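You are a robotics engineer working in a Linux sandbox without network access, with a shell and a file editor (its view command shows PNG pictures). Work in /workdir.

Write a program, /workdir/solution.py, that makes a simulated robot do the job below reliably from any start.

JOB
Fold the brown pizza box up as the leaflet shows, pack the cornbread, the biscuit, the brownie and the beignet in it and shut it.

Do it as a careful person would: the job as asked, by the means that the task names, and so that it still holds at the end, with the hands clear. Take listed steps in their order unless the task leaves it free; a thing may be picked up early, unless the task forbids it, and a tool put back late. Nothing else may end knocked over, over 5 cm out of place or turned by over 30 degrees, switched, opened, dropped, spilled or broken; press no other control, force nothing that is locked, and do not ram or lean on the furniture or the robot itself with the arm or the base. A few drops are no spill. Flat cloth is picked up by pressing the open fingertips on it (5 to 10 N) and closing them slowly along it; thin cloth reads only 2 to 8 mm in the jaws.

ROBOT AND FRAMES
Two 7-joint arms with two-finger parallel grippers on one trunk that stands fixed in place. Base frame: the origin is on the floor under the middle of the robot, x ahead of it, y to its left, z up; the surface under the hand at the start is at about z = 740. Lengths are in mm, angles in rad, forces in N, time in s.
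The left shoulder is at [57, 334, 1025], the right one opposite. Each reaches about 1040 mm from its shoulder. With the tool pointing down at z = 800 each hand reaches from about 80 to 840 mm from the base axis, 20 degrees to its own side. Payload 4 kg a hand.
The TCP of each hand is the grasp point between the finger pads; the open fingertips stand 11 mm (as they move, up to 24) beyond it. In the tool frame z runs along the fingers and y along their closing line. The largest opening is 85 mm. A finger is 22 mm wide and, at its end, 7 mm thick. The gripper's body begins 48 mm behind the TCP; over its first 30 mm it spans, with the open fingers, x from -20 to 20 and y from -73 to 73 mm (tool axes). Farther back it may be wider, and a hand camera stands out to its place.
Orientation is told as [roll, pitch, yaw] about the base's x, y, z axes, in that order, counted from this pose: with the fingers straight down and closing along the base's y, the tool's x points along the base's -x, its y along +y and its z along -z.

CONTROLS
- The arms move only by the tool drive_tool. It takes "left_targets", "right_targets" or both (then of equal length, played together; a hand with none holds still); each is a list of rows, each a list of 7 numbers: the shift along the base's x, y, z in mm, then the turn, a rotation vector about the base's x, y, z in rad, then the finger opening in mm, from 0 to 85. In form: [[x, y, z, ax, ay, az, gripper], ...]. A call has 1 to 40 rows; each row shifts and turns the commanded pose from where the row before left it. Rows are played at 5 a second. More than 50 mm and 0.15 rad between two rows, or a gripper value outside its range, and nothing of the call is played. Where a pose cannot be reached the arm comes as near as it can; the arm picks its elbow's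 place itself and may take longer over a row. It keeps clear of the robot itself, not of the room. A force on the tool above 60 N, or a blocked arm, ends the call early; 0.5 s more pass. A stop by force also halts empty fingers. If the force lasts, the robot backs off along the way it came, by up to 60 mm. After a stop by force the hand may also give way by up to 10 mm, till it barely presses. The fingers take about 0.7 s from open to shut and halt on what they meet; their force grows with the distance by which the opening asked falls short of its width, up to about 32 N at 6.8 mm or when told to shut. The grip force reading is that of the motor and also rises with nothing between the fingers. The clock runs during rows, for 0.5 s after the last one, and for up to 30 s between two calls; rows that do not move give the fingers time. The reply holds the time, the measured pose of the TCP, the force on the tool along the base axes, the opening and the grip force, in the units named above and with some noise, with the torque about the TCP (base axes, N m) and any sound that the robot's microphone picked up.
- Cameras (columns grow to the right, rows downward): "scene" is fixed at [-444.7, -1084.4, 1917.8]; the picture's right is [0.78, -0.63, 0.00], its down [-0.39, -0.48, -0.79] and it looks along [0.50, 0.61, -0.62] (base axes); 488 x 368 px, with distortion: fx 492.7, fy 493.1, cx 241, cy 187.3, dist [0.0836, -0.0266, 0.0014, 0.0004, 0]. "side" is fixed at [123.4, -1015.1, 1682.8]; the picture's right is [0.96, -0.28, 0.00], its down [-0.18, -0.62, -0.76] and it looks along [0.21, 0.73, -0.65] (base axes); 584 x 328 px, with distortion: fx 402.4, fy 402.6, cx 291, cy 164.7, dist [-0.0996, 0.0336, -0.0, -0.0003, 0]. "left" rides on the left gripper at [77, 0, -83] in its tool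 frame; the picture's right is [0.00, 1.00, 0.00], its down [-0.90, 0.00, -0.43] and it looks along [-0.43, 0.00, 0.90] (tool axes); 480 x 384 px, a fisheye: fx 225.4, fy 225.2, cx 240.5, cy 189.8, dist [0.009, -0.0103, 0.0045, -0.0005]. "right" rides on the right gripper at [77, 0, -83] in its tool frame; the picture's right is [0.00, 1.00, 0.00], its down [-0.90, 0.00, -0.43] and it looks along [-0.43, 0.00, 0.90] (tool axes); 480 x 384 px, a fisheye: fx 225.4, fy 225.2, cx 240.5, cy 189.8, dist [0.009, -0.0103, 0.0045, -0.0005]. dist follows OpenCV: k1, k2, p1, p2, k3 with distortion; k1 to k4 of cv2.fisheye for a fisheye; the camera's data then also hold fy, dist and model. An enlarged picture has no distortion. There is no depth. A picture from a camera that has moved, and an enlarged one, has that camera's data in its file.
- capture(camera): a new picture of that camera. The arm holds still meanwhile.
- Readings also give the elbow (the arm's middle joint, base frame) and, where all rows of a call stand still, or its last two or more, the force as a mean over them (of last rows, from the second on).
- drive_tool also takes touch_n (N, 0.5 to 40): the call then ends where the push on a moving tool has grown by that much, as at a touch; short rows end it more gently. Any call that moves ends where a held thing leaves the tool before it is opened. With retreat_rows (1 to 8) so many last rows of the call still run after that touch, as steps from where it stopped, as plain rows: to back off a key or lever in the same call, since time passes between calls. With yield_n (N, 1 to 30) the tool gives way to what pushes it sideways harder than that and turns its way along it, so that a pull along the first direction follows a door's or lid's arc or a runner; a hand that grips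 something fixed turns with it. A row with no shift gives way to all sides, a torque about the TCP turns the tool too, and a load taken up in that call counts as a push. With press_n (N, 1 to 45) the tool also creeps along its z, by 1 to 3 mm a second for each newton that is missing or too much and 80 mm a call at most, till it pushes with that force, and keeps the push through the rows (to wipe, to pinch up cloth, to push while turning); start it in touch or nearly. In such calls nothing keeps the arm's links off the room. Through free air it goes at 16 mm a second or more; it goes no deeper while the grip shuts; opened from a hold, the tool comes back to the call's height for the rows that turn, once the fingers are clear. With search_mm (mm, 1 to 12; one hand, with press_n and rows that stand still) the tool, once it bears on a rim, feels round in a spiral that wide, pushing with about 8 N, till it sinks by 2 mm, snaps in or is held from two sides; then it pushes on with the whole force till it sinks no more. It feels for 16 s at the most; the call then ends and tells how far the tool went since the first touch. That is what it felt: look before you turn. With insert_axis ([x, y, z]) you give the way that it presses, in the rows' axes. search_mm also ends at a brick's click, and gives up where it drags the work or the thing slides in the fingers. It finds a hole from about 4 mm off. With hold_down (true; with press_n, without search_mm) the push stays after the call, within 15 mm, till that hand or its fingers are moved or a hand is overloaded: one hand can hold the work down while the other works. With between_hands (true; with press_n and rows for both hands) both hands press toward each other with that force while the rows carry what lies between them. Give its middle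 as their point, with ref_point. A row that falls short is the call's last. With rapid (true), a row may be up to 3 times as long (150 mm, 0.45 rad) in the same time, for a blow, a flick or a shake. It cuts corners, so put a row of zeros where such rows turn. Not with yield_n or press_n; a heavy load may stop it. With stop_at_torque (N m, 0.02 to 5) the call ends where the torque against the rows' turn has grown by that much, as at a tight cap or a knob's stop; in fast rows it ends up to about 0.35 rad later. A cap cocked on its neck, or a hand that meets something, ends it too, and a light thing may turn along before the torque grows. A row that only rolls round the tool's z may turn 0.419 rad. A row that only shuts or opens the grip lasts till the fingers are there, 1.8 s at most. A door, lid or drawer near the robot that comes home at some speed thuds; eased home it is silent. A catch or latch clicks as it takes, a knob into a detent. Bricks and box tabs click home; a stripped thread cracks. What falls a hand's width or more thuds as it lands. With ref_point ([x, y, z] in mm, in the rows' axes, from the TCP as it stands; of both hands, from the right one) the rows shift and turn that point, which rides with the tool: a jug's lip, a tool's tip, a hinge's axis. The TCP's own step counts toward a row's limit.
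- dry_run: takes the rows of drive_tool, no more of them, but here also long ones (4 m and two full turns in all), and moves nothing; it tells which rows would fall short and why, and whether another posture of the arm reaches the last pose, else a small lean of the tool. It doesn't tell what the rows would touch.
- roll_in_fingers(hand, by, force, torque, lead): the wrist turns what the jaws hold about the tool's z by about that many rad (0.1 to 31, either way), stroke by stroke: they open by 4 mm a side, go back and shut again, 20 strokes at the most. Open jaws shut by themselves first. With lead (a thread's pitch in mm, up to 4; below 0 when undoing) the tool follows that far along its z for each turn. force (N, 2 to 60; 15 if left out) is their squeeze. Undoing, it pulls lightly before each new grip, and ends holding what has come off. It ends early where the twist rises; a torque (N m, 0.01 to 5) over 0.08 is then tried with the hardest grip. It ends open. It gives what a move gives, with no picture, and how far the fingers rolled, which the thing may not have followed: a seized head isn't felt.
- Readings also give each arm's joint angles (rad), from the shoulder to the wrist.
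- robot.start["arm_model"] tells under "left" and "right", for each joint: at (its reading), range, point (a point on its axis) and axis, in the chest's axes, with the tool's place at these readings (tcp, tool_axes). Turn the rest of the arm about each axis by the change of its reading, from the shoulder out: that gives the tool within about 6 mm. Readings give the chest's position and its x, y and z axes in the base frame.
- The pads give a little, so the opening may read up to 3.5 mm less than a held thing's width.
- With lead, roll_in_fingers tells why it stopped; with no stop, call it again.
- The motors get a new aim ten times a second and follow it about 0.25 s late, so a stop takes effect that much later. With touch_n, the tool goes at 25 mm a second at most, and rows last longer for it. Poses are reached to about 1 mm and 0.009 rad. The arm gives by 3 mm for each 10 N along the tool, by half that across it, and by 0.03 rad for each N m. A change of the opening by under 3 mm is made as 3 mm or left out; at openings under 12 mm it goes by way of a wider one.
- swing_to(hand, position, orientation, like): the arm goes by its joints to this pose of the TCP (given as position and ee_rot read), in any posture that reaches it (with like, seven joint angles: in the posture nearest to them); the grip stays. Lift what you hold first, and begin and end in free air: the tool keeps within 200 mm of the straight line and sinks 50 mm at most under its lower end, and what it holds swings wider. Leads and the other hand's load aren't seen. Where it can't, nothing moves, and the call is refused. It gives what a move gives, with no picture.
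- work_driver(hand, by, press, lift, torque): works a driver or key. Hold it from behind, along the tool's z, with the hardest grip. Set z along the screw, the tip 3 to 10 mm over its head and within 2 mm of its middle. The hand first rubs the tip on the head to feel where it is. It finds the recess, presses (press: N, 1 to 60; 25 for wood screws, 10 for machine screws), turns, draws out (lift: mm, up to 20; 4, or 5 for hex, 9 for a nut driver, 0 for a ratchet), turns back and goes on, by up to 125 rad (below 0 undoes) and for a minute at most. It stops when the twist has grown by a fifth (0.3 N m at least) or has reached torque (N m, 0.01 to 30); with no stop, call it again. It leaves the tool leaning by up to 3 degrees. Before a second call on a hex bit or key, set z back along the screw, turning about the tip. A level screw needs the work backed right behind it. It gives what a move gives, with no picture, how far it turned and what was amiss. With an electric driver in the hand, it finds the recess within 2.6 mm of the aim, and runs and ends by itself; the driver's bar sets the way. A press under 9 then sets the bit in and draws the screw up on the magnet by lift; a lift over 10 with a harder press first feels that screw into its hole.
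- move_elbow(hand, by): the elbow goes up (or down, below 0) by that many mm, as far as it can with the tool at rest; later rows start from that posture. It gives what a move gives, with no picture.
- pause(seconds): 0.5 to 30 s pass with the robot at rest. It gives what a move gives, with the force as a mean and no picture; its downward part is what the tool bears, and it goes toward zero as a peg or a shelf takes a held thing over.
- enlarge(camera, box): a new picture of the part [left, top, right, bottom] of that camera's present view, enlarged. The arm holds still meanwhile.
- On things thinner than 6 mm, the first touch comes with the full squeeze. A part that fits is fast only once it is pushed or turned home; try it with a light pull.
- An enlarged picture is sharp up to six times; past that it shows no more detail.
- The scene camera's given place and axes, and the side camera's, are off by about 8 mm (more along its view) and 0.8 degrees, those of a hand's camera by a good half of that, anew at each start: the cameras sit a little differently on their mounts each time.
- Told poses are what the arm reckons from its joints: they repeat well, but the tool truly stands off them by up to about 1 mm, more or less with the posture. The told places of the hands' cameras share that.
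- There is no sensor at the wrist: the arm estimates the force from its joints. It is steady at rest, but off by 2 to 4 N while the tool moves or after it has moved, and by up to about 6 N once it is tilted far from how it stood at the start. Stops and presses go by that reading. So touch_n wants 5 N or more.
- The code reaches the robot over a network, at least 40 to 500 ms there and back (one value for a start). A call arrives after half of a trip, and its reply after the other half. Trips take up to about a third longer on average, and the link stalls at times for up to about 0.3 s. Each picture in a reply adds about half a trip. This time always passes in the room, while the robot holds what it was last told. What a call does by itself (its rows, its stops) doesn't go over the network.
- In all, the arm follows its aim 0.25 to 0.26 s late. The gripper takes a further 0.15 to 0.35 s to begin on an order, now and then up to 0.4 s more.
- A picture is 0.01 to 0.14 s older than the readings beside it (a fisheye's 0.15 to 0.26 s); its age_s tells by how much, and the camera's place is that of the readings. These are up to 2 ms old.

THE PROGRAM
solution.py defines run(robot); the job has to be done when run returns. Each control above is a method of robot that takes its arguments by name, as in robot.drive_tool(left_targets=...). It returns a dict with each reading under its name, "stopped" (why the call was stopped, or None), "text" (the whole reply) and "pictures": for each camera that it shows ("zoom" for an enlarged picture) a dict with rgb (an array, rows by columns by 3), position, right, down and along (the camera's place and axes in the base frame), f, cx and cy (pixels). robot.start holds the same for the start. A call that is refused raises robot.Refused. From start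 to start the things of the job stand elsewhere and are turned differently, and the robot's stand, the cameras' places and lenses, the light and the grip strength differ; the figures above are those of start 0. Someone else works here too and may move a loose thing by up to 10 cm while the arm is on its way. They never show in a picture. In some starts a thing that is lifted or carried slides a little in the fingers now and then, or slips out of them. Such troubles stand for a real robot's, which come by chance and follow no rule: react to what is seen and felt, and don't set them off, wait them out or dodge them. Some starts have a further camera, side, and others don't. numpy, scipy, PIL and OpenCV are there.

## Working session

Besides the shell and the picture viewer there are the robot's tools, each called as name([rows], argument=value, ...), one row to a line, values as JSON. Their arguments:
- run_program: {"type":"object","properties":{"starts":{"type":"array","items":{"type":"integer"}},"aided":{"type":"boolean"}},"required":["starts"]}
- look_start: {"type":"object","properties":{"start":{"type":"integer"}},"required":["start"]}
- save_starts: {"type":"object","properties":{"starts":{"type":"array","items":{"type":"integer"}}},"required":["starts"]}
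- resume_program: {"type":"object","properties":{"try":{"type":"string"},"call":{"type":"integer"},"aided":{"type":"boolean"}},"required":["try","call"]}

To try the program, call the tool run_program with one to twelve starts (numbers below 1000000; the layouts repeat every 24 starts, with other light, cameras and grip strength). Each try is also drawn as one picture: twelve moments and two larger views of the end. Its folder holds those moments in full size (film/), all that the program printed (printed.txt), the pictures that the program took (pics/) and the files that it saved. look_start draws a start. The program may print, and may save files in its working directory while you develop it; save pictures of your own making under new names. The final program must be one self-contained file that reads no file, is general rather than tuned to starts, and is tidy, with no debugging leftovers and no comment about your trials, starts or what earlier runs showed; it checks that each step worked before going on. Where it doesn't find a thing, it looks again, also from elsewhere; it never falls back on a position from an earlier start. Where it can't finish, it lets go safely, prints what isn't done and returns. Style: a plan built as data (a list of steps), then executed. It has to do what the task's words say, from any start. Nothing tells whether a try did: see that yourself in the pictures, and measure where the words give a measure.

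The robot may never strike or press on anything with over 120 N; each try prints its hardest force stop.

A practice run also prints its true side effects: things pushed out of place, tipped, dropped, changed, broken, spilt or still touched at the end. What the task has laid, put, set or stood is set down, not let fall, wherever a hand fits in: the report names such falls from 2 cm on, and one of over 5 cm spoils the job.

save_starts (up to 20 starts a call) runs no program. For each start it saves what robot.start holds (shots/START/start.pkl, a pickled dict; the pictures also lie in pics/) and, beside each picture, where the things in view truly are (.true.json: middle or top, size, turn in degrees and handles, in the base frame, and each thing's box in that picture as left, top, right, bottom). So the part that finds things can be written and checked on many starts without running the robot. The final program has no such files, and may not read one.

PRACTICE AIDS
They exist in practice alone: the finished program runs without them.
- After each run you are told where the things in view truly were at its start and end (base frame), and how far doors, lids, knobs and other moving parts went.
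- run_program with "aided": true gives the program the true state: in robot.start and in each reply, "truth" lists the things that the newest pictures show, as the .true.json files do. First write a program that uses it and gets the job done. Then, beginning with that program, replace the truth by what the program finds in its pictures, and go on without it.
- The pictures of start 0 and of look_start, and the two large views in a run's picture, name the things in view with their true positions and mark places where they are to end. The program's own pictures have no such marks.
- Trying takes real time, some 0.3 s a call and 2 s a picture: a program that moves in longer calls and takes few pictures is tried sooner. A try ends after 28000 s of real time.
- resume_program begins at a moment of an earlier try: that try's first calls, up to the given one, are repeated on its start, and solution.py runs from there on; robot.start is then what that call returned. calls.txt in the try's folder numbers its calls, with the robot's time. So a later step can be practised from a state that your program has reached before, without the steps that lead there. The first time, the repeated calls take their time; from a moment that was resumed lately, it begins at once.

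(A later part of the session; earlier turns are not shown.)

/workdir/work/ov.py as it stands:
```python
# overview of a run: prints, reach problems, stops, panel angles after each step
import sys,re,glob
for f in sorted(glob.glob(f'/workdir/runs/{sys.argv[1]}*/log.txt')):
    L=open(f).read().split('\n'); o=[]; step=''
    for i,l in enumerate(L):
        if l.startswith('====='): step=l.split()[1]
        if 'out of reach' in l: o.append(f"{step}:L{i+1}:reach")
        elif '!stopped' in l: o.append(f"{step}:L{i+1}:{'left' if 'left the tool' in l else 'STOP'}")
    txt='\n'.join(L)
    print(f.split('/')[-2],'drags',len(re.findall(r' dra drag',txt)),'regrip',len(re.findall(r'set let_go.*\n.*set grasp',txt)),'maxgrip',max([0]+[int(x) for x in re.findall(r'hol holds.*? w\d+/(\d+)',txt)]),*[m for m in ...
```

run_program(starts=[49,53,1022,58,59,60,61,63], aided=true)

```text
start 49: the program ran to its end; ended at 494 s after 272 calls; force stops 0; side effects: none; picture: runs/035_start49/film.png
truly, at the start (base frame, mm): brown pizza box middle [494.0, -295.0, 741.0], turned 151.0 degrees; cornbread middle [327.0, 97.0, 764.0], turned -77.0 degrees; brown pizza box inside top [493.0, -296.0, 743.0], turned 151.0 degrees; biscuit middle [340.0, 13.0, 765.0], turned -81.0 degrees; brownie middle [411.0, 110.0, 762.0], turned -84.0 degrees; beignet middle [424.0, 26.0, 764.0], turned -74.0 degrees; box leaflet middle [591.0, 148.0, 873.0], turned -91.0 degrees; blue serving board middle [376.0, 61.0, 745.0], turned -81.0 degrees; brown pizza box front wall middle [551.0, -190.0, 741.0], turned to -0.0 degrees (shut 90.0, open 0.0); brown pizza box right side middle [394.0, -239.0, 741.0], turned to -0.0 degrees (shut 90.0, open 0.0); brown pizza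 box wall top middle [566.0, -163.0, 741.0], turned to -0.0 degrees (shut 90.0, open 0.0); brown pizza box right front ear middle [451.0, -136.0, 741.0], turned to -0.0 degrees (shut 90.0, open 0.0); brown pizza box inner wall middle [581.0, -136.0, 741.0], turned to -0.0 degrees (shut 90.0, open 0.0); brown pizza box left side middle [593.0, -350.0, 741.0], turned to -0.0 degrees (shut 90.0, open 0.0); brown pizza box left front ear middle [650.0, -247.0, 741.0], turned to -0.0 degrees (shut 90.0, open 0.0); brown pizza box back wall middle [436.0, -399.0, 741.0], turned to -0.0 degrees (shut 90.0, open 0.0)
truly, at the end (base frame, mm): brown pizza box middle [429.0, -186.0, 742.0], turned 179.0 degrees; cornbread middle [327.0, 97.0, 764.0], turned -77.0 degrees; brown pizza box inside top [429.0, -188.0, 743.0], turned 179.0 degrees; biscuit middle [340.0, 13.0, 765.0], turned -81.0 degrees; brownie middle [411.0, 110.0, 762.0], turned -84.0 degrees; beignet middle [424.0, 26.0, 764.0], turned -74.0 degrees; brown pizza box wall top middle [430.0, -98.0, 796.0], turned to 92.9 degrees (shut 90.0, open 0.0); brown pizza box inner wall middle [430.0, -101.0, 769.0], turned to 86.4 degrees (shut 90.0, open 0.0); brown pizza box front wall middle [430.0, -94.0, 769.0], turned to 89.5 degrees (shut 90.0, open 0.0); brown pizza box right side middle [342.0, -185.0, 769.0], turned to 89.6 degrees (shut 90.0, open 0.0); brown pizza box right front ear middle [373.0, -97.0, 769.0], turned to 89.6 degrees (shut 90.0, open 0.0); brown pizza box left front ear middle [488.0, -99.0, 769.0], turned to 89.6 degrees (shut 90.0, open 0.0); brown pizza box left side middle [515.0, -188.0, 769.0], turned to 89.6 degrees (shut 90.0, open 0.0); brown pizza box lid middle [424.0, -419.0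, 741.0], turned to 0.0 degrees (shut 90.0, open 0.0); brown pizza box right back ear middle [369.0, -278.0, 769.0], turned to 80.7 degrees (shut 90.0, open 0.0); brown pizza box left back ear middle [485.0, -281.0, 769.0], turned to 79.9 degrees (shut 90.0, open 0.0)
truly, parts that move: brown pizza box front wall turns from 90 (shut) to 0 (open) degrees: -0 at the start, -0.1 to 90.7 on the way, 89.5 at the end; brown pizza box right side turns from 90 (shut) to 0 (open) degrees: -0 at the start, -0 to 143.6 on the way, 89.6 at the end; brown pizza box wall top turns from 90 (shut) to 0 (open) degrees: -0 at the start, -0.1 to 94.4 on the way, 92.9 at the end; brown pizza box right front ear turns from 90 (shut) to 0 (open) degrees: -0 at the start, -20.2 to 139 on the way, 89.6 at the end; brown pizza box inner wall turns from 90 (shut) to 0 (open) degrees: -0 at the start, -0 to 121.4 on the way, 86.4 at the end; brown pizza box left side turns from 90 (shut) to 0 (open) degrees: -0 at the start, -0 to 143 on the way, 89.6 at the end; brown pizza box left front ear turns from 90 (shut) to 0 (open) degrees: -0 at the start, -18.5 to 137.2 on the way, 89.6 at the end; brown pizza box back wall turns from 90 (shut) to 0 (open) degrees: -0 at the start, -0.8 to 0.3 on the way, -0 at the end
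Not done: fold the near wing; fold the far wing; fold the flap; raise the back wall; pack the cornbread; pack the biscuit; pack the brownie; pack the beignet; check the packing; shut the lid

start 53: the program ran to its end; ended at 682 s after 393 calls; force stops 0; side effects: none; picture: runs/035_start53/film.png
truly, at the start (base frame, mm): brown pizza box middle [343.0, -198.0, 741.0], turned -163.0 degrees; cornbread middle [369.0, 254.0, 764.0], turned 174.0 degrees; brown pizza box inside top [343.0, -199.0, 743.0], turned -163.0 degrees; biscuit middle [285.0, 268.0, 765.0], turned 170.0 degrees; brownie middle [355.0, 170.0, 762.0], turned 167.0 degrees; beignet middle [271.0, 184.0, 764.0], turned 177.0 degrees; box leaflet middle [539.0, 235.0, 873.0], turned -90.0 degrees; blue serving board middle [320.0, 219.0, 745.0], turned 170.0 degrees; brown pizza box left front ear middle [417.0, -52.0, 741.0], turned to -0.0 degrees (shut 90.0, open 0.0); brown pizza box left side middle [452.0, -164.0, 741.0], turned to -0.0 degrees (shut 90.0, open 0.0); brown pizza box front wall middle [307.0, -84.0, 741.0], turned to -0.0 degrees (shut 90.0, open 0.0); brown pizza box wall top middle [298.0, -54.0, 741.0], turned to -0.0 degrees (shut 90.0, open 0.0); brown pizza box inner wall middle [289.0, -25.0, 741.0], turned to -0.0 degrees (shut 90.0, open 0.0); brown pizza box left back ear middle [487.0, -276.0, 741.0], turned to 0.0 degrees (shut 90.0, open 0.0); brown pizza box back wall middle [378.0, -312.0, 741.0], turned to -0.0 degrees (shut 90.0, open 0.0); brown pizza box right front ear middle [199.0, -119.0, 741.0], turned to -0.0 degrees (shut 90.0, open 0.0)
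truly, at the end (base frame, mm): brown pizza box middle [374.0, -99.0, 741.0], turned 179.0 degrees; cornbread middle [409.0, -139.0, 757.0], turned 179.0 degrees; biscuit middle [337.0, -138.0, 758.0], turned -120.0 degrees; brownie middle [411.0, -62.0, 755.0], turned 179.0 degrees; beignet middle [338.0, -66.0, 757.0], turned -90.0 degrees; brown pizza box lid middle [374.0, -106.0, 793.0], turned to 94.4 degrees (shut 90.0, open 0.0); brown pizza box wall top middle [376.0, -11.0, 797.0], turned to 88.1 degrees (shut 90.0, open 0.0); brown pizza box inner wall middle [375.0, -15.0, 770.0], turned to 91.2 degrees (shut 90.0, open 0.0); brown pizza box lid flap middle [375.0, -19.0, 767.0], turned to 85.4 degrees (shut 90.0, open 0.0); brown pizza box front wall middle [376.0, -7.0, 769.0], turned to 89.5 degrees (shut 90.0, open 0.0); brown pizza box right lid wing middle [292.0, -102.0, 771.0], turned to 89.0 degrees (shut 90.0, open 0.0); brown pizza box left lid wing middle [456.0, -105.0, 771.0], turned to 89.1 degrees (shut 90.0, open 0.0); brown pizza box right side middle [288.0, -98.0, 769.0], turned to 89.7 degrees (shut 90.0, open 0.0); brown pizza box right front ear middle [318.0, -10.0, 769.0], turned to 89.6 degrees (shut 90.0, open 0.0); brown pizza box left side middle [461.0, -101.0, 769.0], turned to 89.7 degrees (shut 90.0, open 0.0); brown pizza box back wall middle [373.0, -192.0, 769.0], turned to 87.8 degrees (shut 90.0, open 0.0)
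truly, parts that move: brown pizza box left front ear turns from 90 (shut) to 0 (open) degrees: -0 at the start, -19.6 to 136.8 on the way, 89.6 at the end; brown pizza box left side turns from 90 (shut) to 0 (open) degrees: -0 at the start, -0 to 143.4 on the way, 89.7 at the end; brown pizza box front wall turns from 90 (shut) to 0 (open) degrees: -0 at the start, -0.2 to 90.8 on the way, 89.5 at the end; brown pizza box wall top turns from 90 (shut) to 0 (open) degrees: -0 at the start, -0 to 91.3 on the way, 88.1 at the end; brown pizza box inner wall turns from 90 (shut) to 0 (open) degrees: -0 at the start, -0 to 122.2 on the way, 91.2 at the end; brown pizza box left back ear turns from 90 (shut) to 0 (open) degrees: 0 at the start, -19.5 to 139.3 on the way, 89.5 at the end; brown pizza box back wall turns from 90 (shut) to 0 (open) degrees: -0 at the start, -1 to 90.4 on the way, 87.8 at the end; brown pizza box right front ear turns from 90 (shut) to 0 (open) degrees: -0 at the start, -23 to 136.4 on the way, 89.6 at the end
The box is folded, packed and shut.

start 1022: the program ran to its end; ended at 840 s after 436 calls; force stops 1, the hardest at 60 N; side effects: none; picture: runs/035_start1022/film.png
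truly, at the start (base frame, mm): brown pizza box middle [450.0, -93.0, 741.0], turned -154.0 degrees; cornbread middle [399.0, 171.0, 764.0], turned 90.0 degrees; brown pizza box inside top [451.0, -94.0, 743.0], turned -154.0 degrees; biscuit middle [405.0, 256.0, 765.0], turned 86.0 degrees; brownie middle [314.0, 177.0, 762.0], turned 83.0 degrees; beignet middle [321.0, 262.0, 764.0], turned 93.0 degrees; brown pizza box left side middle [553.0, -43.0, 741.0], turned to 0.0 degrees (shut 90.0, open 0.0); brown pizza box left back ear middle [604.0, -148.0, 741.0], turned to 0.0 degrees (shut 90.0, open 0.0); box leaflet middle [581.0, 333.0, 873.0], turned -94.0 degrees; brown pizza box back wall middle [503.0, -200.0, 741.0], turned to -0.0 degrees (shut 90.0, open 0.0); brown pizza box left front ear middle [501.0, 63.0, 741.0], turned to 0.0 degrees (shut 90.0, open 0.0); brown pizza box front wall middle [398.0, 14.0, 741.0], turned to -0.0 degrees (shut 90.0, open 0.0); brown pizza box right side middle [348.0, -143.0, 741.0], turned to -0.0 degrees (shut 90.0, open 0.0); brown pizza box wall top middle [384.0, 42.0, 741.0], turned to -0.0 degrees (shut 90.0, open 0.0); brown pizza box left lid wing middle [647.0, -260.0, 741.0], turned to 0.0 degrees (shut 90.0, open 0.0); brown pizza box right back ear middle [399.0, -249.0, 741.0], turned to 0.0 degrees (shut 90.0, open 0.0)
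truly, at the end (base frame, mm): brown pizza box middle [425.0, -63.0, 741.0], turned 180.0 degrees; cornbread middle [460.0, -101.0, 757.0], turned 91.0 degrees; biscuit middle [388.0, -102.0, 758.0], turned 116.0 degrees; brownie middle [461.0, -26.0, 755.0], turned 91.0 degrees; beignet middle [388.0, -27.0, 757.0], turned 180.0 degrees; brown pizza box lid middle [424.0, -70.0, 793.0], turned to 94.4 degrees (shut 90.0, open 0.0); brown pizza box wall top middle [425.0, 25.0, 797.0], turned to 87.2 degrees (shut 90.0, open 0.0); brown pizza box inner wall middle [425.0, 22.0, 770.0], turned to 93.2 degrees (shut 90.0, open 0.0); brown pizza box lid flap middle [425.0, 17.0, 767.0], turned to 84.1 degrees (shut 90.0, open 0.0); brown pizza box front wall middle [425.0, 28.0, 769.0], turned to 89.5 degrees (shut 90.0, open 0.0); brown pizza box left lid wing middle [507.0, -68.0, 771.0], turned to 88.1 degrees (shut 90.0, open 0.0); brown pizza box right lid wing middle [342.0, -67.0, 771.0], turned to 89.7 degrees (shut 90.0, open 0.0); brown pizza box left side middle [511.0, -64.0, 769.0], turned to 89.7 degrees (shut 90.0, open 0.0); brown pizza box left front ear middle [483.0, 25.0, 769.0], turned to 89.6 degrees (shut 90.0, open 0.0); brown pizza box right side middle [338.0, -63.0, 769.0], turned to 89.7 degrees (shut 90.0, open 0.0); brown pizza box back wall middle [424.0, -156.0, 769.0], turned to 87.8 degrees (shut 90.0, open 0.0)
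truly, parts that move: brown pizza box left side turns from 90 (shut) to 0 (open) degrees: 0 at the start, 0 to 142.6 on the way, 89.7 at the end; brown pizza box left back ear turns from 90 (shut) to 0 (open) degrees: 0 at the start, -17.4 to 137.1 on the way, 89.5 at the end; brown pizza box back wall turns from 90 (shut) to 0 (open) degrees: -0 at the start, -0.8 to 90.4 on the way, 87.8 at the end; brown pizza box left front ear turns from 90 (shut) to 0 (open) degrees: 0 at the start, -17.4 to 136.4 on the way, 89.6 at the end; brown pizza box front wall turns from 90 (shut) to 0 (open) degrees: -0 at the start, -0.1 to 90.7 on the way, 89.5 at the end; brown pizza box right side turns from 90 (shut) to 0 (open) degrees: -0 at the start, -0 to 143.2 on the way, 89.7 at the end; brown pizza box wall top turns from 90 (shut) to 0 (open) degrees: -0 at the start, -0.2 to 93.5 on the way, 87.2 at the end; brown pizza box left lid wing turns from 90 (shut) to 0 (open) degrees: 0 at the start, 0 to 148.3 on the way, 88.1 at the end
fold the near wing: stopped in row 17 (right hand): the force on the tool passed its limit at 60 N (the readings are from after the stop); the commanded pose is now the measured one
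The box is folded, packed and shut.

start 58: the program ran to its end; ended at 703 s after 378 calls; force stops 0; side effects: none; picture: runs/035_start58/film.png
truly, at the start (base frame, mm): brown pizza box middle [445.0, -264.0, 741.0], turned 178.0 degrees; cornbread middle [370.0, 222.0, 764.0], turned -91.0 degrees; brown pizza box inside top [445.0, -265.0, 743.0], turned 178.0 degrees; biscuit middle [363.0, 137.0, 765.0], turned -95.0 degrees; brownie middle [455.0, 215.0, 762.0], turned -98.0 degrees; beignet middle [448.0, 130.0, 764.0], turned -88.0 degrees; brown pizza box left side middle [559.0, -267.0, 741.0], turned to -0.0 degrees (shut 90.0, open 0.0); brown pizza box front wall middle [449.0, -144.0, 741.0], turned to -0.0 degrees (shut 90.0, open 0.0); brown pizza box left front ear middle [563.0, -150.0, 741.0], turned to -0.0 degrees (shut 90.0, open 0.0); brown pizza box wall top middle [450.0, -113.0, 741.0], turned to -0.0 degrees (shut 90.0, open 0.0); brown pizza box inner wall middle [451.0, -83.0, 741.0], turned to -0.0 degrees (shut 90.0, open 0.0); brown pizza box right side middle [331.0, -260.0, 741.0], turned to -0.0 degrees (shut 90.0, open 0.0); brown pizza box right front ear middle [335.0, -142.0, 741.0], turned to -0.0 degrees (shut 90.0, open 0.0); brown pizza box left back ear middle [555.0, -385.0, 741.0], turned to 0.0 degrees (shut 90.0, open 0.0); brown pizza box back wall middle [441.0, -383.0, 741.0], turned to -0.0 degrees (shut 90.0, open 0.0); box leaflet middle [624.0, 192.0, 873.0], turned -92.0 degrees
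truly, at the end (base frame, mm): brown pizza box middle [471.0, -138.0, 741.0], turned 179.0 degrees; cornbread middle [509.0, -175.0, 757.0], turned -91.0 degrees; brown pizza box inside top [471.0, -140.0, 743.0], turned 179.0 degrees; biscuit middle [437.0, -175.0, 758.0], turned -74.0 degrees; brownie middle [510.0, -100.0, 755.0], turned -91.0 degrees; beignet middle [440.0, -101.0, 757.0], turned -92.0 degrees; brown pizza box lid middle [471.0, -144.0, 794.0], turned to 92.1 degrees (shut 90.0, open 0.0); brown pizza box wall top middle [472.0, -50.0, 797.0], turned to 85.5 degrees (shut 90.0, open 0.0); brown pizza box lid flap middle [472.0, -57.0, 769.0], turned to 88.0 degrees (shut 90.0, open 0.0); brown pizza box inner wall middle [472.0, -54.0, 770.0], turned to 93.7 degrees (shut 90.0, open 0.0); brown pizza box front wall middle [472.0, -46.0, 769.0], turned to 89.5 degrees (shut 90.0, open 0.0); brown pizza box left lid wing middle [554.0, -142.0, 772.0], turned to 88.1 degrees (shut 90.0, open 0.0); brown pizza box right lid wing middle [389.0, -140.0, 772.0], turned to 89.7 degrees (shut 90.0, open 0.0); brown pizza box left side middle [558.0, -139.0, 769.0], turned to 89.4 degrees (shut 90.0, open 0.0); brown pizza box left front ear middle [529.0, -50.0, 769.0], turned to 89.6 degrees (shut 90.0, open 0.0); brown pizza box right side middle [384.0, -137.0, 769.0], turned to 89.4 degrees (shut 90.0, open 0.0)
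truly, parts that move: brown pizza box left side turns from 90 (shut) to 0 (open) degrees: -0 at the start, -0 to 141.6 on the way, 89.4 at the end; brown pizza box front wall turns from 90 (shut) to 0 (open) degrees: -0 at the start, -0.1 to 90.7 on the way, 89.5 at the end; brown pizza box left front ear turns from 90 (shut) to 0 (open) degrees: -0 at the start, -14.3 to 135.9 on the way, 89.6 at the end; brown pizza box wall top turns from 90 (shut) to 0 (open) degrees: -0 at the start, -0 to 94.8 on the way, 85.5 at the end; brown pizza box inner wall turns from 90 (shut) to 0 (open) degrees: -0 at the start, -0 to 121 on the way, 93.7 at the end; brown pizza box right side turns from 90 (shut) to 0 (open) degrees: -0 at the start, -0 to 143.3 on the way, 89.4 at the end; brown pizza box right front ear turns from 90 (shut) to 0 (open) degrees: -0 at the start, -19.3 to 137 on the way, 89.6 at the end; brown pizza box left back ear turns from 90 (shut) to 0 (open) degrees: 0 at the start, -14.2 to 138.1 on the way, 89.6 at the end
The box is folded, packed and shut.

start 59: the program ran to its end; ended at 758 s after 398 calls; force stops 0; side effects: none; picture: runs/035_start59/film.png
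truly, at the start (base frame, mm): brown pizza box middle [538.0, -241.0, 741.0], turned -166.0 degrees; cornbread middle [512.0, 128.0, 764.0], turned 93.0 degrees; brown pizza box inside top [538.0, -242.0, 743.0], turned -166.0 degrees; biscuit middle [513.0, 213.0, 765.0], turned 89.0 degrees; brownie middle [427.0, 130.0, 762.0], turned 86.0 degrees; beignet middle [428.0, 215.0, 764.0], turned 96.0 degrees; brown pizza box front wall middle [510.0, -125.0, 741.0], turned to -0.0 degrees (shut 90.0, open 0.0); brown pizza box wall top middle [502.0, -95.0, 741.0], turned to -0.0 degrees (shut 90.0, open 0.0); brown pizza box right front ear middle [399.0, -154.0, 741.0], turned to -0.0 degrees (shut 90.0, open 0.0); brown pizza box right side middle [427.0, -268.0, 741.0], turned to -0.0 degrees (shut 90.0, open 0.0); brown pizza box inner wall middle [495.0, -65.0, 741.0], turned to -0.0 degrees (shut 90.0, open 0.0); brown pizza box left front ear middle [621.0, -100.0, 741.0], turned to -0.0 degrees (shut 90.0, open 0.0); brown pizza box left side middle [649.0, -214.0, 741.0], turned to -0.0 degrees (shut 90.0, open 0.0); box leaflet middle [677.0, 169.0, 873.0], turned -87.0 degrees; brown pizza box back wall middle [566.0, -357.0, 741.0], turned to -0.0 degrees (shut 90.0, open 0.0); blue serving board middle [470.0, 171.0, 745.0], turned 89.0 degrees
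truly, at the end (base frame, mm): brown pizza box middle [516.0, -162.0, 741.0], turned 179.0 degrees; cornbread middle [551.0, -198.0, 757.0], turned 90.0 degrees; brown pizza box inside top [516.0, -164.0, 743.0], turned 179.0 degrees; biscuit middle [480.0, -200.0, 758.0], turned 117.0 degrees; brownie middle [552.0, -124.0, 755.0], turned 89.0 degrees; beignet middle [478.0, -126.0, 757.0], turned 90.0 degrees; brown pizza box lid middle [516.0, -168.0, 794.0], turned to 92.0 degrees (shut 90.0, open 0.0); brown pizza box wall top middle [517.0, -74.0, 797.0], turned to 87.4 degrees (shut 90.0, open 0.0); brown pizza box lid flap middle [517.0, -81.0, 769.0], turned to 88.1 degrees (shut 90.0, open 0.0); brown pizza box inner wall middle [517.0, -78.0, 770.0], turned to 91.8 degrees (shut 90.0, open 0.0); brown pizza box front wall middle [517.0, -71.0, 769.0], turned to 89.5 degrees (shut 90.0, open 0.0); brown pizza box right lid wing middle [434.0, -164.0, 772.0], turned to 88.1 degrees (shut 90.0, open 0.0); brown pizza box left lid wing middle [599.0, -166.0, 772.0], turned to 88.1 degrees (shut 90.0, open 0.0); brown pizza box right side middle [430.0, -161.0, 769.0], turned to 89.4 degrees (shut 90.0, open 0.0); brown pizza box right front ear middle [460.0, -73.0, 769.0], turned to 89.6 degrees (shut 90.0, open 0.0); brown pizza box left front ear middle [575.0, -75.0, 769.0], turned to 89.6 degrees (shut 90.0, open 0.0)
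truly, parts that move: brown pizza box front wall turns from 90 (shut) to 0 (open) degrees: -0 at the start, -0.1 to 90.7 on the way, 89.5 at the end; brown pizza box wall top turns from 90 (shut) to 0 (open) degrees: -0 at the start, -0 to 94.8 on the way, 87.4 at the end; brown pizza box right front ear turns from 90 (shut) to 0 (open) degrees: -0 at the start, -12.5 to 135.8 on the way, 89.6 at the end; brown pizza box right side turns from 90 (shut) to 0 (open) degrees: -0 at the start, -0 to 140.8 on the way, 89.4 at the end; brown pizza box inner wall turns from 90 (shut) to 0 (open) degrees: -0 at the start, -0 to 121.6 on the way, 91.8 at the end; brown pizza box left front ear turns from 90 (shut) to 0 (open) degrees: -0 at the start, -14.7 to 134.4 on the way, 89.6 at the end; brown pizza box left side turns from 90 (shut) to 0 (open) degrees: -0 at the start, -0 to 141.8 on the way, 89.4 at the end; brown pizza box back wall turns from 90 (shut) to 0 (open) degrees: -0 at the start, -1.5 to 90.4 on the way, 89.6 at the end
The box is folded, packed and shut.

start 60: the program ran to its end; ended at 298 s after 164 calls; force stops 0; side effects: none; picture: runs/035_start60/film.png
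truly, at the start (base frame, mm): brown pizza box middle [496.0, -210.0, 741.0], turned 154.0 degrees; cornbread middle [472.0, 212.0, 764.0], turned 170.0 degrees; brown pizza box inside top [495.0, -211.0, 743.0], turned 154.0 degrees; biscuit middle [390.0, 232.0, 765.0], turned 166.0 degrees; brownie middle [452.0, 129.0, 762.0], turned 163.0 degrees; beignet middle [369.0, 150.0, 764.0], turned 173.0 degrees; box leaflet middle [639.0, 235.0, 873.0], turned -90.0 degrees; brown pizza box left side middle [599.0, -260.0, 741.0], turned to -0.0 degrees (shut 90.0, open 0.0); brown pizza box back wall middle [444.0, -317.0, 741.0], turned to -0.0 degrees (shut 90.0, open 0.0); brown pizza box right side middle [393.0, -160.0, 741.0], turned to -0.0 degrees (shut 90.0, open 0.0); brown pizza box front wall middle [548.0, -102.0, 741.0], turned to -0.0 degrees (shut 90.0, open 0.0); brown pizza box left back ear middle [547.0, -365.0, 741.0], turned to 0.0 degrees (shut 90.0, open 0.0); brown pizza box wall top middle [562.0, -75.0, 741.0], turned to -0.0 degrees (shut 90.0, open 0.0); brown pizza box right back ear middle [342.0, -266.0, 741.0], turned to 0.0 degrees (shut 90.0, open 0.0); brown pizza box left front ear middle [650.0, -154.0, 741.0], turned to -0.0 degrees (shut 90.0, open 0.0); brown pizza box right front ear middle [445.0, -54.0, 741.0], turned to -0.0 degrees (shut 90.0, open 0.0)
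truly, at the end (base frame, mm): brown pizza box middle [480.0, -241.0, 741.0], turned -180.0 degrees; cornbread middle [472.0, 212.0, 764.0], turned 170.0 degrees; brown pizza box inside top [480.0, -243.0, 743.0], turned -180.0 degrees; biscuit middle [390.0, 232.0, 765.0], turned 166.0 degrees; brownie middle [452.0, 129.0, 762.0], turned 163.0 degrees; beignet middle [369.0, 150.0, 764.0], turned 173.0 degrees; brown pizza box inner wall middle [479.0, -118.0, 816.0], turned to 52.6 degrees (shut 90.0, open 0.0); brown pizza box wall top middle [479.0, -113.0, 787.0], turned to 2.4 degrees (shut 90.0, open 0.0); brown pizza box left front ear middle [542.0, -149.0, 773.0], turned to 81.6 degrees (shut 90.0, open 0.0); brown pizza box right front ear middle [417.0, -148.0, 773.0], turned to 79.8 degrees (shut 90.0, open 0.0); brown pizza box front wall middle [479.0, -132.0, 763.0], turned to 50.7 degrees (shut 90.0, open 0.0); brown pizza box left side middle [571.0, -241.0, 769.0], turned to 80.5 degrees (shut 90.0, open 0.0); brown pizza box right side middle [389.0, -242.0, 769.0], turned to 80.5 degrees (shut 90.0, open 0.0); brown pizza box lid middle [481.0, -475.0, 741.0], turned to 0.0 degrees (shut 90.0, open 0.0); brown pizza box left back ear middle [543.0, -334.0, 773.0], turned to 81.1 degrees (shut 90.0, open 0.0); brown pizza box right back ear middle [418.0, -335.0, 773.0], turned to 80.2 degrees (shut 90.0, open 0.0)
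truly, parts that move: brown pizza box left side turns from 90 (shut) to 0 (open) degrees: -0 at the start, -0 to 139.8 on the way, 80.5 at the end; brown pizza box back wall turns from 90 (shut) to 0 (open) degrees: -0 at the start, -0.2 to 0.2 on the way, -0 at the end; brown pizza box right side turns from 90 (shut) to 0 (open) degrees: -0 at the start, -0 to 143.8 on the way, 80.5 at the end; brown pizza box front wall turns from 90 (shut) to 0 (open) degrees: -0 at the start, -0.1 to 90.7 on the way, 50.7 at the end; brown pizza box left back ear turns from 90 (shut) to 0 (open) degrees: 0 at the start, -10.4 to 138.3 on the way, 81.1 at the end; brown pizza box wall top turns from 90 (shut) to 0 (open) degrees: -0 at the start, -0 to 12.3 on the way, 2.4 at the end; brown pizza box right back ear turns from 90 (shut) to 0 (open) degrees: 0 at the start, -20.8 to 136.2 on the way, 80.2 at the end; brown pizza box left front ear turns from 90 (shut) to 0 (open) degrees: -0 at the start, -10.4 to 137.9 on the way, 81.6 at the end
roll the front wall and lock it: stopped in row 2 (left hand): the held thing left the tool; the commanded pose is now the measured one
^^^^^^^^^^^^^^^^^^^^^^^^^^^^^^^^^^^^^^^^^^^^^^^^^^^^^^^^^^^^^
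  File "solution.py", line 604, in track_box
    state = max((np.where(np.array(names) == name, angle, state)
                 for angle in np.arange(box.angles[name] + 6, -6, -6)), key=score)
ValueError: max() iterable argument is empty

start 61: the program ran to its end; ended at 756 s after 442 calls; force stops 0; side effects: none; picture: runs/035_start61/film.png
truly, at the start (base frame, mm): brown pizza box middle [453.0, -252.0, 741.0], turned 175.0 degrees; cornbread middle [318.0, 201.0, 764.0], turned -72.0 degrees; brown pizza box inside top [453.0, -254.0, 743.0], turned 175.0 degrees; biscuit middle [339.0, 119.0, 765.0], turned -76.0 degrees; brownie middle [400.0, 222.0, 762.0], turned -79.0 degrees; beignet middle [421.0, 140.0, 764.0], turned -69.0 degrees; brown pizza box left side middle [566.0, -261.0, 741.0], turned to -0.0 degrees (shut 90.0, open 0.0); brown pizza box left back ear middle [557.0, -378.0, 741.0], turned to 0.0 degrees (shut 90.0, open 0.0); brown pizza box back wall middle [443.0, -371.0, 741.0], turned to -0.0 degrees (shut 90.0, open 0.0); brown pizza box left front ear middle [576.0, -144.0, 741.0], turned to -0.0 degrees (shut 90.0, open 0.0); box leaflet middle [590.0, 238.0, 873.0], turned -89.0 degrees; brown pizza box left lid wing middle [537.0, -496.0, 741.0], turned to 0.0 degrees (shut 90.0, open 0.0); brown pizza box front wall middle [462.0, -133.0, 741.0], turned to -0.0 degrees (shut 90.0, open 0.0); brown pizza box lid middle [434.0, -485.0, 741.0], turned to 0.0 degrees (shut 90.0, open 0.0); brown pizza box right side middle [339.0, -243.0, 741.0], turned to -0.0 degrees (shut 90.0, open 0.0); brown pizza box wall top middle [465.0, -102.0, 741.0], turned to -0.0 degrees (shut 90.0, open 0.0)
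truly, at the end (base frame, mm): brown pizza box middle [424.0, -90.0, 741.0], turned 179.0 degrees; cornbread middle [460.0, -128.0, 757.0], turned -92.0 degrees; brown pizza box inside top [424.0, -92.0, 743.0], turned 179.0 degrees; biscuit middle [388.0, -128.0, 758.0], turned -53.0 degrees; brownie middle [460.0, -53.0, 755.0], turned -91.0 degrees; beignet middle [389.0, -55.0, 757.0], turned -90.0 degrees; brown pizza box lid middle [424.0, -96.0, 794.0], turned to 92.6 degrees (shut 90.0, open 0.0); brown pizza box wall top middle [426.0, -2.0, 797.0], turned to 83.6 degrees (shut 90.0, open 0.0); brown pizza box inner wall middle [426.0, -5.0, 770.0], turned to 95.6 degrees (shut 90.0, open 0.0); brown pizza box lid flap middle [426.0, -9.0, 768.0], turned to 87.5 degrees (shut 90.0, open 0.0); brown pizza box front wall middle [426.0, 2.0, 769.0], turned to 89.5 degrees (shut 90.0, open 0.0); brown pizza box left lid wing middle [507.0, -95.0, 772.0], turned to 88.3 degrees (shut 90.0, open 0.0); brown pizza box right lid wing middle [342.0, -91.0, 772.0], turned to 89.0 degrees (shut 90.0, open 0.0); brown pizza box left front ear middle [483.0, -3.0, 769.0], turned to 89.6 degrees (shut 90.0, open 0.0); brown pizza box left side middle [511.0, -92.0, 769.0], turned to 89.5 degrees (shut 90.0, open 0.0); brown pizza box right front ear middle [369.0, 0.0, 769.0], turned to 89.6 degrees (shut 90.0, open 0.0)
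truly, parts that move: brown pizza box left side turns from 90 (shut) to 0 (open) degrees: -0 at the start, -0 to 142.4 on the way, 89.5 at the end; brown pizza box left back ear turns from 90 (shut) to 0 (open) degrees: 0 at the start, -17 to 137.5 on the way, 89.6 at the end; brown pizza box back wall turns from 90 (shut) to 0 (open) degrees: -0 at the start, -1 to 90.4 on the way, 89.2 at the end; brown pizza box left front ear turns from 90 (shut) to 0 (open) degrees: -0 at the start, -17.1 to 135 on the way, 89.6 at the end; brown pizza box left lid wing turns from 90 (shut) to 0 (open) degrees: 0 at the start, 0 to 149.1 on the way, 88.3 at the end; brown pizza box front wall turns from 90 (shut) to 0 (open) degrees: -0 at the start, -0.1 to 90.9 on the way, 89.5 at the end; brown pizza box lid turns from 90 (shut) to 0 (open) degrees: 0 at the start, -0.1 to 92.6 on the way, 92.6 at the end; brown pizza box right side turns from 90 (shut) to 0 (open) degrees: -0 at the start, -0 to 143.1 on the way, 89.5 at the end
pack the cornbread: stopped in row 3 (left hand): the held thing left the tool; the commanded pose is now the measured one
The box is folded, packed and shut.

start 63: the program ran to its end; ended at 721 s after 413 calls; force stops 0; side effects: none; picture: runs/035_start63/film.png
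truly, at the start (base frame, mm): brown pizza box middle [353.0, -334.0, 741.0], turned -175.0 degrees; cornbread middle [350.0, 34.0, 764.0], turned 79.0 degrees; brown pizza box inside top [354.0, -336.0, 743.0], turned -175.0 degrees; biscuit middle [373.0, 116.0, 765.0], turned 75.0 degrees; brownie middle [268.0, 57.0, 762.0], turned 72.0 degrees; beignet middle [291.0, 139.0, 764.0], turned 82.0 degrees; box leaflet middle [539.0, 135.0, 873.0], turned -90.0 degrees; brown pizza box left side middle [467.0, -325.0, 741.0], turned to -0.0 degrees (shut 90.0, open 0.0); brown pizza box left back ear middle [477.0, -442.0, 741.0], turned to 0.0 degrees (shut 90.0, open 0.0); brown pizza box left front ear middle [457.0, -208.0, 741.0], turned to -0.0 degrees (shut 90.0, open 0.0); brown pizza box back wall middle [363.0, -453.0, 741.0], turned to -0.0 degrees (shut 90.0, open 0.0); brown pizza box front wall middle [343.0, -216.0, 741.0], turned to -0.0 degrees (shut 90.0, open 0.0); brown pizza box left lid wing middle [477.0, -562.0, 741.0], turned to 0.0 degrees (shut 90.0, open 0.0); blue serving board middle [321.0, 86.0, 745.0], turned 75.0 degrees; brown pizza box wall top middle [341.0, -185.0, 741.0], turned to -0.0 degrees (shut 90.0, open 0.0); brown pizza box inner wall middle [338.0, -154.0, 741.0], turned to -0.0 degrees (shut 90.0, open 0.0)
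truly, at the end (base frame, mm): brown pizza box middle [368.0, -197.0, 741.0], turned 180.0 degrees; cornbread middle [406.0, -235.0, 757.0], turned 89.0 degrees; brown pizza box inside top [368.0, -199.0, 743.0], turned 180.0 degrees; biscuit middle [333.0, -237.0, 758.0], turned 96.0 degrees; brownie middle [405.0, -164.0, 754.0], turned 90.0 degrees; brown pizza box lid middle [368.0, -202.0, 794.0], turned to 92.0 degrees (shut 90.0, open 0.0); brown pizza box wall top middle [368.0, -108.0, 797.0], turned to 85.8 degrees (shut 90.0, open 0.0); brown pizza box lid flap middle [368.0, -116.0, 769.0], turned to 88.2 degrees (shut 90.0, open 0.0); brown pizza box inner wall middle [368.0, -112.0, 770.0], turned to 93.5 degrees (shut 90.0, open 0.0); brown pizza box front wall middle [368.0, -105.0, 769.0], turned to 89.5 degrees (shut 90.0, open 0.0); brown pizza box right lid wing middle [287.0, -199.0, 772.0], turned to 91.8 degrees (shut 90.0, open 0.0); brown pizza box left lid wing middle [451.0, -200.0, 772.0], turned to 88.1 degrees (shut 90.0, open 0.0); brown pizza box left side middle [455.0, -197.0, 769.0], turned to 89.4 degrees (shut 90.0, open 0.0); brown pizza box left front ear middle [426.0, -109.0, 769.0], turned to 89.6 degrees (shut 90.0, open 0.0); brown pizza box right side middle [281.0, -196.0, 769.0], turned to 89.4 degrees (shut 90.0, open 0.0); brown pizza box right front ear middle [311.0, -108.0, 769.0], turned to 89.6 degrees (shut 90.0, open 0.0)
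truly, parts that move: brown pizza box left side turns from 90 (shut) to 0 (open) degrees: -0 at the start, -0 to 142.8 on the way, 89.4 at the end; brown pizza box left back ear turns from 90 (shut) to 0 (open) degrees: 0 at the start, -17.9 to 137.8 on the way, 89.6 at the end; brown pizza box left front ear turns from 90 (shut) to 0 (open) degrees: -0 at the start, -18 to 137.1 on the way, 89.6 at the end; brown pizza box back wall turns from 90 (shut) to 0 (open) degrees: -0 at the start, -0.8 to 90.4 on the way, 89.6 at the end; brown pizza box front wall turns from 90 (shut) to 0 (open) degrees: -0 at the start, -0.1 to 90.8 on the way, 89.5 at the end; brown pizza box left lid wing turns from 90 (shut) to 0 (open) degrees: 0 at the start, 0 to 147.5 on the way, 88.1 at the end; brown pizza box wall top turns from 90 (shut) to 0 (open) degrees: -0 at the start, -0.2 to 94.4 on the way, 85.8 at the end; brown pizza box inner wall turns from 90 (shut) to 0 (open) degrees: -0 at the start, -0 to 121.1 on the way, 93.5 at the end
fold the near wall up: a hand cannot reach its place
fold the near wing: a hand cannot reach its place
pack the brownie: stopped in row 3 (left hand): the held thing left the tool; the commanded pose is now the measured one
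The box is folded, packed and shut.
```

```bash
cd /workdir/work
python3 ov.py 035; cd ../runs; awk '/===== 6 /,/===== 7 /' 035_start49/log.txt | grep -E "crease|PRINT" | cut -c1-150 | sed -n '1,9p;14,20p'; echo;  awk '/===== 6 /,/===== 7 /' 035_start1022/log.txt | grep -E "crease|PRINT|nwg" | cut -c1-190 | head -12
```

```text
035_start1022 drags 5 regrip 1 maxgrip 2 FW=83 NW=85 nwg=1 nwg=1 nwg=90 fwg=88 flap=63 BW=39 lid=83 lid=84 lid=85 6:L166:STOP 10:L263:left 13:L349:left
035_start49 drags 6 regrip 0 maxgrip 0 FW=84 NW=83 nwg=50 nwg=49 nwg=50 nwg=42
035_start53 drags 4 regrip 0 maxgrip 7 FW=84 NW=86 nwg=47 nwg=88 fwg=91 flap=66 BW=35 lid=86 10:L265:left 12:L319:left
035_start58 drags 4 regrip 0 maxgrip 6 FW=84 NW=84 nwg=91 fwg=89 flap=62 BW=39 lid=89
035_start59 drags 4 regrip 0 maxgrip 4 FW=84 NW=0 NW=83 nwg=88 fwg=87 flap=63 BW=38 lid=88
035_start60 drags 3 regrip 0 maxgrip 0 FW=82 NW=84 5:L141:left
035_start61 drags 5 regrip 0 maxgrip 5 FW=83 NW=83 nwg=51 nwg=50 nwg=90 fwg=89 flap=62 BW=39 lid=86 10:L291:left
035_start63 drags 4 regrip 0 maxgrip 5 FW=85 NW=1 NW=84 nwg=93 fwg=88 flap=62 BW=38 lid=86 2:L50:reach 2:L51:reach 2:L52:reach 6:L177:reach 6:L178:reach 6:L179:reach 10:L266:left 12:L324:left
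 t369 tra crease:778 l[-143,-230,15] F[-1,-1,0] w0/19 r[20,-250,18] F[-1,1,-0] w0/18 | 
 t370 pre crease:780 r[20,-250,6] F[-1,-0,11] w0/14 e[0,-0,5] l[-142,-230,3] F[-1,3,5] w0/19 e[-0,0,5] | box(422,-186,742,0,0)
 t372 pre crease:780 r[20,-250,6] F[-5,1,34] w0/14 e[1,-0,15] | 
 t374  crease:783 l[-134,-232,3] F[-11,2,6] w0/19 e[-11,-2,5] r[20,-250,6] F[1,2,32] w0/14 e[4,-0,15] | 
 t377  crease:784 l[-107,-230,36] F[-1,-1,-2] w0/20 | 
 t379  crease:785 l[-146,-229,3] F[2,1,0] w0/20 | 
 t383  crease:787 l[-97,-230,37] F[-0,-1,-1] w0/20 | 
 t385  crease:791 l[-59,-230,17] F[0,2,-0] w0/19 | 
 t393  crease:793 l[-59,-230,17] F[0,2,-1] w0/19 r[20,-250,6] F[1,2,33] w0/14 | 
 t410 pre crease:780 r[20,-249,6] F[-5,2,35] w0/14 e[0,-0,16] | 
 t414  crease:787 l[-97,-231,36] F[-1,0,0] w0/19 | box(423,-186,742,0,0)
 t416  crease:791 l[-59,-232,15] F[-1,1,0] w0/19 | 
 t424  crease:793 l[-59,-232,15] F[-1,0,0] w0/20 r[21,-249,6] F[-4,2,34] w0/14 | 
 t427  crease:794 l[-125,-231,104] F[-1,1,-2] w0/19 | 
 t429 tra crease:796 r[19,-249,100] F[0,1,-2] w0/18 | 
 t438 tra crease:778 l[-142,-230,17] F[-0,-1,0] w0/20 r[20,-249,19] F[-1,-1,-1] w0/18 | 

PRINT fold the near wing: stopped in row 17 (right hand): the force on the tool passed its limit at 60 N (the readings are from after the stop); the commanded pose is now the measured one
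LOOK 21 [427.1 -96.3  -0.2] err [-0.1  0.9 -0.2] nwg=1 lE[204,73,1325] j1 1.1 j7 -2.3 rE[195,-283,1421] j1 0.4 j7 -1.1 
LOOK 22 [427.7 -96.1  -0.2] err [ 0.4  1.  -0.3] nwg=1 lE[191,119,1364] j1 1.0 j7 -2.1 rE[171,-266,1426] j1 0.6 j7 -1.3 
 t394 tra crease:778 l[-142,-229,15] F[0,-1,2] w0/33 r[20,-250,18] F[-1,1,2] w0/34 | 
 t396 pre crease:780 r[20,-250,6] F[-3,1,15] w0/32 e[1,-0,5] l[-142,-231,4] F[-1,2,9] w0/33 e[-0,-1,5] | box(421,-68,742,0,0)
 t397 pre crease:780 r[20,-250,6] F[-6,1,35] w0/32 e[1,-0,14] | 
 t399  crease:783 l[-135,-232,4] F[-15,2,10] w0/34 e[-14,-2,5] r[20,-250,6] F[-1,1,33] w0/32 e[5,-1,14] | 
 t402  crease:784 l[-105,-230,36] F[-1,-1,1] w0/33 | box(424,-68,742,0,0) nwg6
 t405  crease:785 l[-147,-230,4] F[0,-2,2] w0/34 | 
 t408  crease:787 l[-103,-231,43] F[-7,1,10] w0/33 e[-7,-1,6] | nwg70
 t410  crease:791 l[-60,-231,20] F[-1,-3,5] w0/33 e[-2,-1,3] | nwg150
 t419  crease:793 l[-60,-231,20] F[-1,-2,4] w0/33 r[21,-250,6] F[1,1,32] w0/32 | nwg152
```

```bash
cd /workdir/runs; awk '/===== 5 /,/===== 6 /' 035_start60/log.txt | cut -c1-190 | sed -n '6,22p'; echo;  awk '/===== 5 /,/===== 6 /' 035_start58/log.txt | cut -c1-160 | sed -n '10,26p'; grep -m2 "out of reach" 035_start63/log.txt | cut -c1-260;  grep "out of reach" 035_start63/log.txt | tail -1| cut -c1-260
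```

```text
 t266 pre roll_front:863 r[0,-30,4] F[-5,-0,34] w0/30 e[1,-0,15] | 
 t268  roll_front:865 l[1,211,-1] F[-3,15,12] w0/29 e[1,9,4] r[0,-30,4] F[-6,-4,34] w0/30 e[1,-3,15] | WT0
 t271  roll_front:866 l[1,179,49] F[-1,10,9] w0/29 e[1,3,4] | IW56 WT11 box(479,-190,741,0,0)
 t273  roll_front:867 l[-0,226,8] F[-1,1,1] w0/29 | IW24 WT1
 t276  roll_front:868 l[0,190,43] F[-0,1,0] w0/29 | FR7 IW47 WT10 box(479,-189,741,0,0)
 t278  roll_front:869 l[0,152,77] F[-1,2,0] w0/29 | FR32 IW51 WT12
 t281  roll_front:870 l[1,87,79] F[0,1,2] w39/1 | FR86 IW45 NW80 WT10 ffe88 nfe89
 t282  roll_front:872 l[1,74,55] F[-3,0,11] w39/2 e[1,-2,6] | FR91 FW78 IW82 WT9 ffe92 nfe92
 t285  roll_front:874 l[1,74,49] F[-4,4,19] w38/6 e[1,-1,13] | FW80 IW96 ffe91 nfe91
 t286  roll_front:874 l[3,71,49] F[-2,6,9] w36/7 e[3,-3,21] | IW98 WT10 box(481,-193,741,0,0) !stopped in row 2 (left hand): the held thing left the tool; the commanded pose is now the measu
PRINT roll the front wall and lock it: stopped in row 2 (left hand): the held thing left the tool; the commanded pose is now the measured one
 t288 set let_go:203 l[3,73,53] F[-1,2,2] w57/0 | IW88 WT8
 t291 tra recover:1166 l[2,71,124] F[-1,0,0] w56/0 e[-1,-2,-6] r[2,-30,129] F[0,1,1] w0/32 | FR51 IW53 WT2 box(480,-241,741,0,0) ffe82 nfe80
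 t292 tra recover:1166 l[2,73,130] F[-1,-1,0] w56/0 r[2,-30,130] F[-0,2,0] w0/32 | 
 t293 tra watch:673 l[2,73,130] F[-1,-1,0] w56/0 r[2,-30,130] F[0,2,0] w0/32 | 
 t296 tra watch:676 l[1,45,176] F[-1,-0,-0] w0/32 r[-0,-200,174] F[-0,-0,0] w0/32 | 
LOOK 20 [ 481.2 -240.7    0.4] err [1.6 0.6 0.1] FR=-73 WT=-0 IW=-0 lE[288,121,1310] j1 0.8 j7 -2.4 rE[216,-368,1414] j1 -0.2 j7 -1.3 

 t280  roll_front:868 l[0,191,43] F[2,2,-2] w0/27 | FR8 IW44 WT11
 t282  roll_front:869 l[0,153,77] F[-0,2,-0] w0/27 | FR33 IW47 WT13
 t284  roll_front:870 l[0,88,79] F[-1,1,2] w38/1 | FR86 IW44 NW79 WT12 ffe89 nfe89
 t286  roll_front:872 l[1,74,54] F[-2,-1,6] w38/2 e[1,-2,6] | FR91 IW80 WT13 box(481,-255,741,0,0) ffe92 nfe92
 t288  roll_front:874 l[1,73,51] F[-5,5,17] w41/7 e[1,-2,15] | FW79 IW92 NW80 WT10 ffe91
 t289  roll_front:874 l[1,73,48] F[-6,7,24] w40/14 e[1,-2,19] | FW80 IW100 WT11 nfe91
 t291  roll_front:874 l[1,76,47] F[-8,8,30] w34/13 e[1,-2,24] | FW81 IW104 NW81 WT14
 t292  roll_front:874 l[1,78,43] F[-7,2,29] w30/27 e[1,-5,24] | FR90 FW83 IW110 NW83 WT15
 t294  roll_front:874 l[1,80,40] F[-4,-1,27] w28/30 e[1,-7,23] | FW84 IW115 NW84 WT18 ffe90 nfe90
 t295 set roll_front:875 l[1,81,36] F[-3,-3,21] w25/28 e[1,-6,19] | FW85 IW117 NW85 WT25
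 t297  roll_front:876 l[1,84,31] F[-4,0,24] w19/31 e[1,-4,19] | FW86 IW119 NW86 WT39
 t299 tra roll_front:882 r[0,-27,70] F[0,-2,-0] w0/30 | FW88 IW121 NW88 WT58
 t301  roll_front:883 r[-67,87,90] F[2,-5,-2] w0/30 | IW120 WT60 box(481,-255,742,0,0)
 t302 tra roll_front:884 r[-68,87,79] F[3,-6,3] w0/30 | BW-1 IW119
 t304 pre roll_front:885 r[-69,89,63] F[1,-3,5] w0/30 | BW0 WT61
 t305 pre roll_front:885 r[-69,90,60] F[1,-8,34] w0/27 e[-1,2,9] | BW-1 FW89 IW98 NW89 WT82 box(481,-255,743,0,1) !heard: click, click
 t306 pre roll_front:885 r[-69,90,59] F[0,-8,38] w0/27 e[-1,3,11] | IW91 WT89
 t92 tra hover:685 l[-133,15,110] F[1,-1,1] w0/18 e[23,6,10] r[20,-9,101] F[-0,-1,-1] w0/17 |  !left hand out of reach, approached as far as the arm can: row 5 (row 5: the arm would meet the other arm; short by 26.0 mm and 0.017 rad)
 t93 tra hover:685 l[-134,16,110] F[1,-0,1] w0/19 e[22,6,10] r[20,-11,100] F[-0,-1,-0] w0/17 |  !left hand out of reach, approached as far as the arm can: row 1 (row 1: the arm would meet the other arm; short by 24.0 mm and 0.017 rad)
 t357 tra hover:685 l[-135,-217,106] F[1,0,0] w0/18 e[8,13,4] r[20,-250,100] F[-1,-1,0] w0/17 |  !left hand out of reach, approached as far as the arm can: row 1 (row 1: the arm would meet the other arm; short by 15.0 mm and 0.017 rad)
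```

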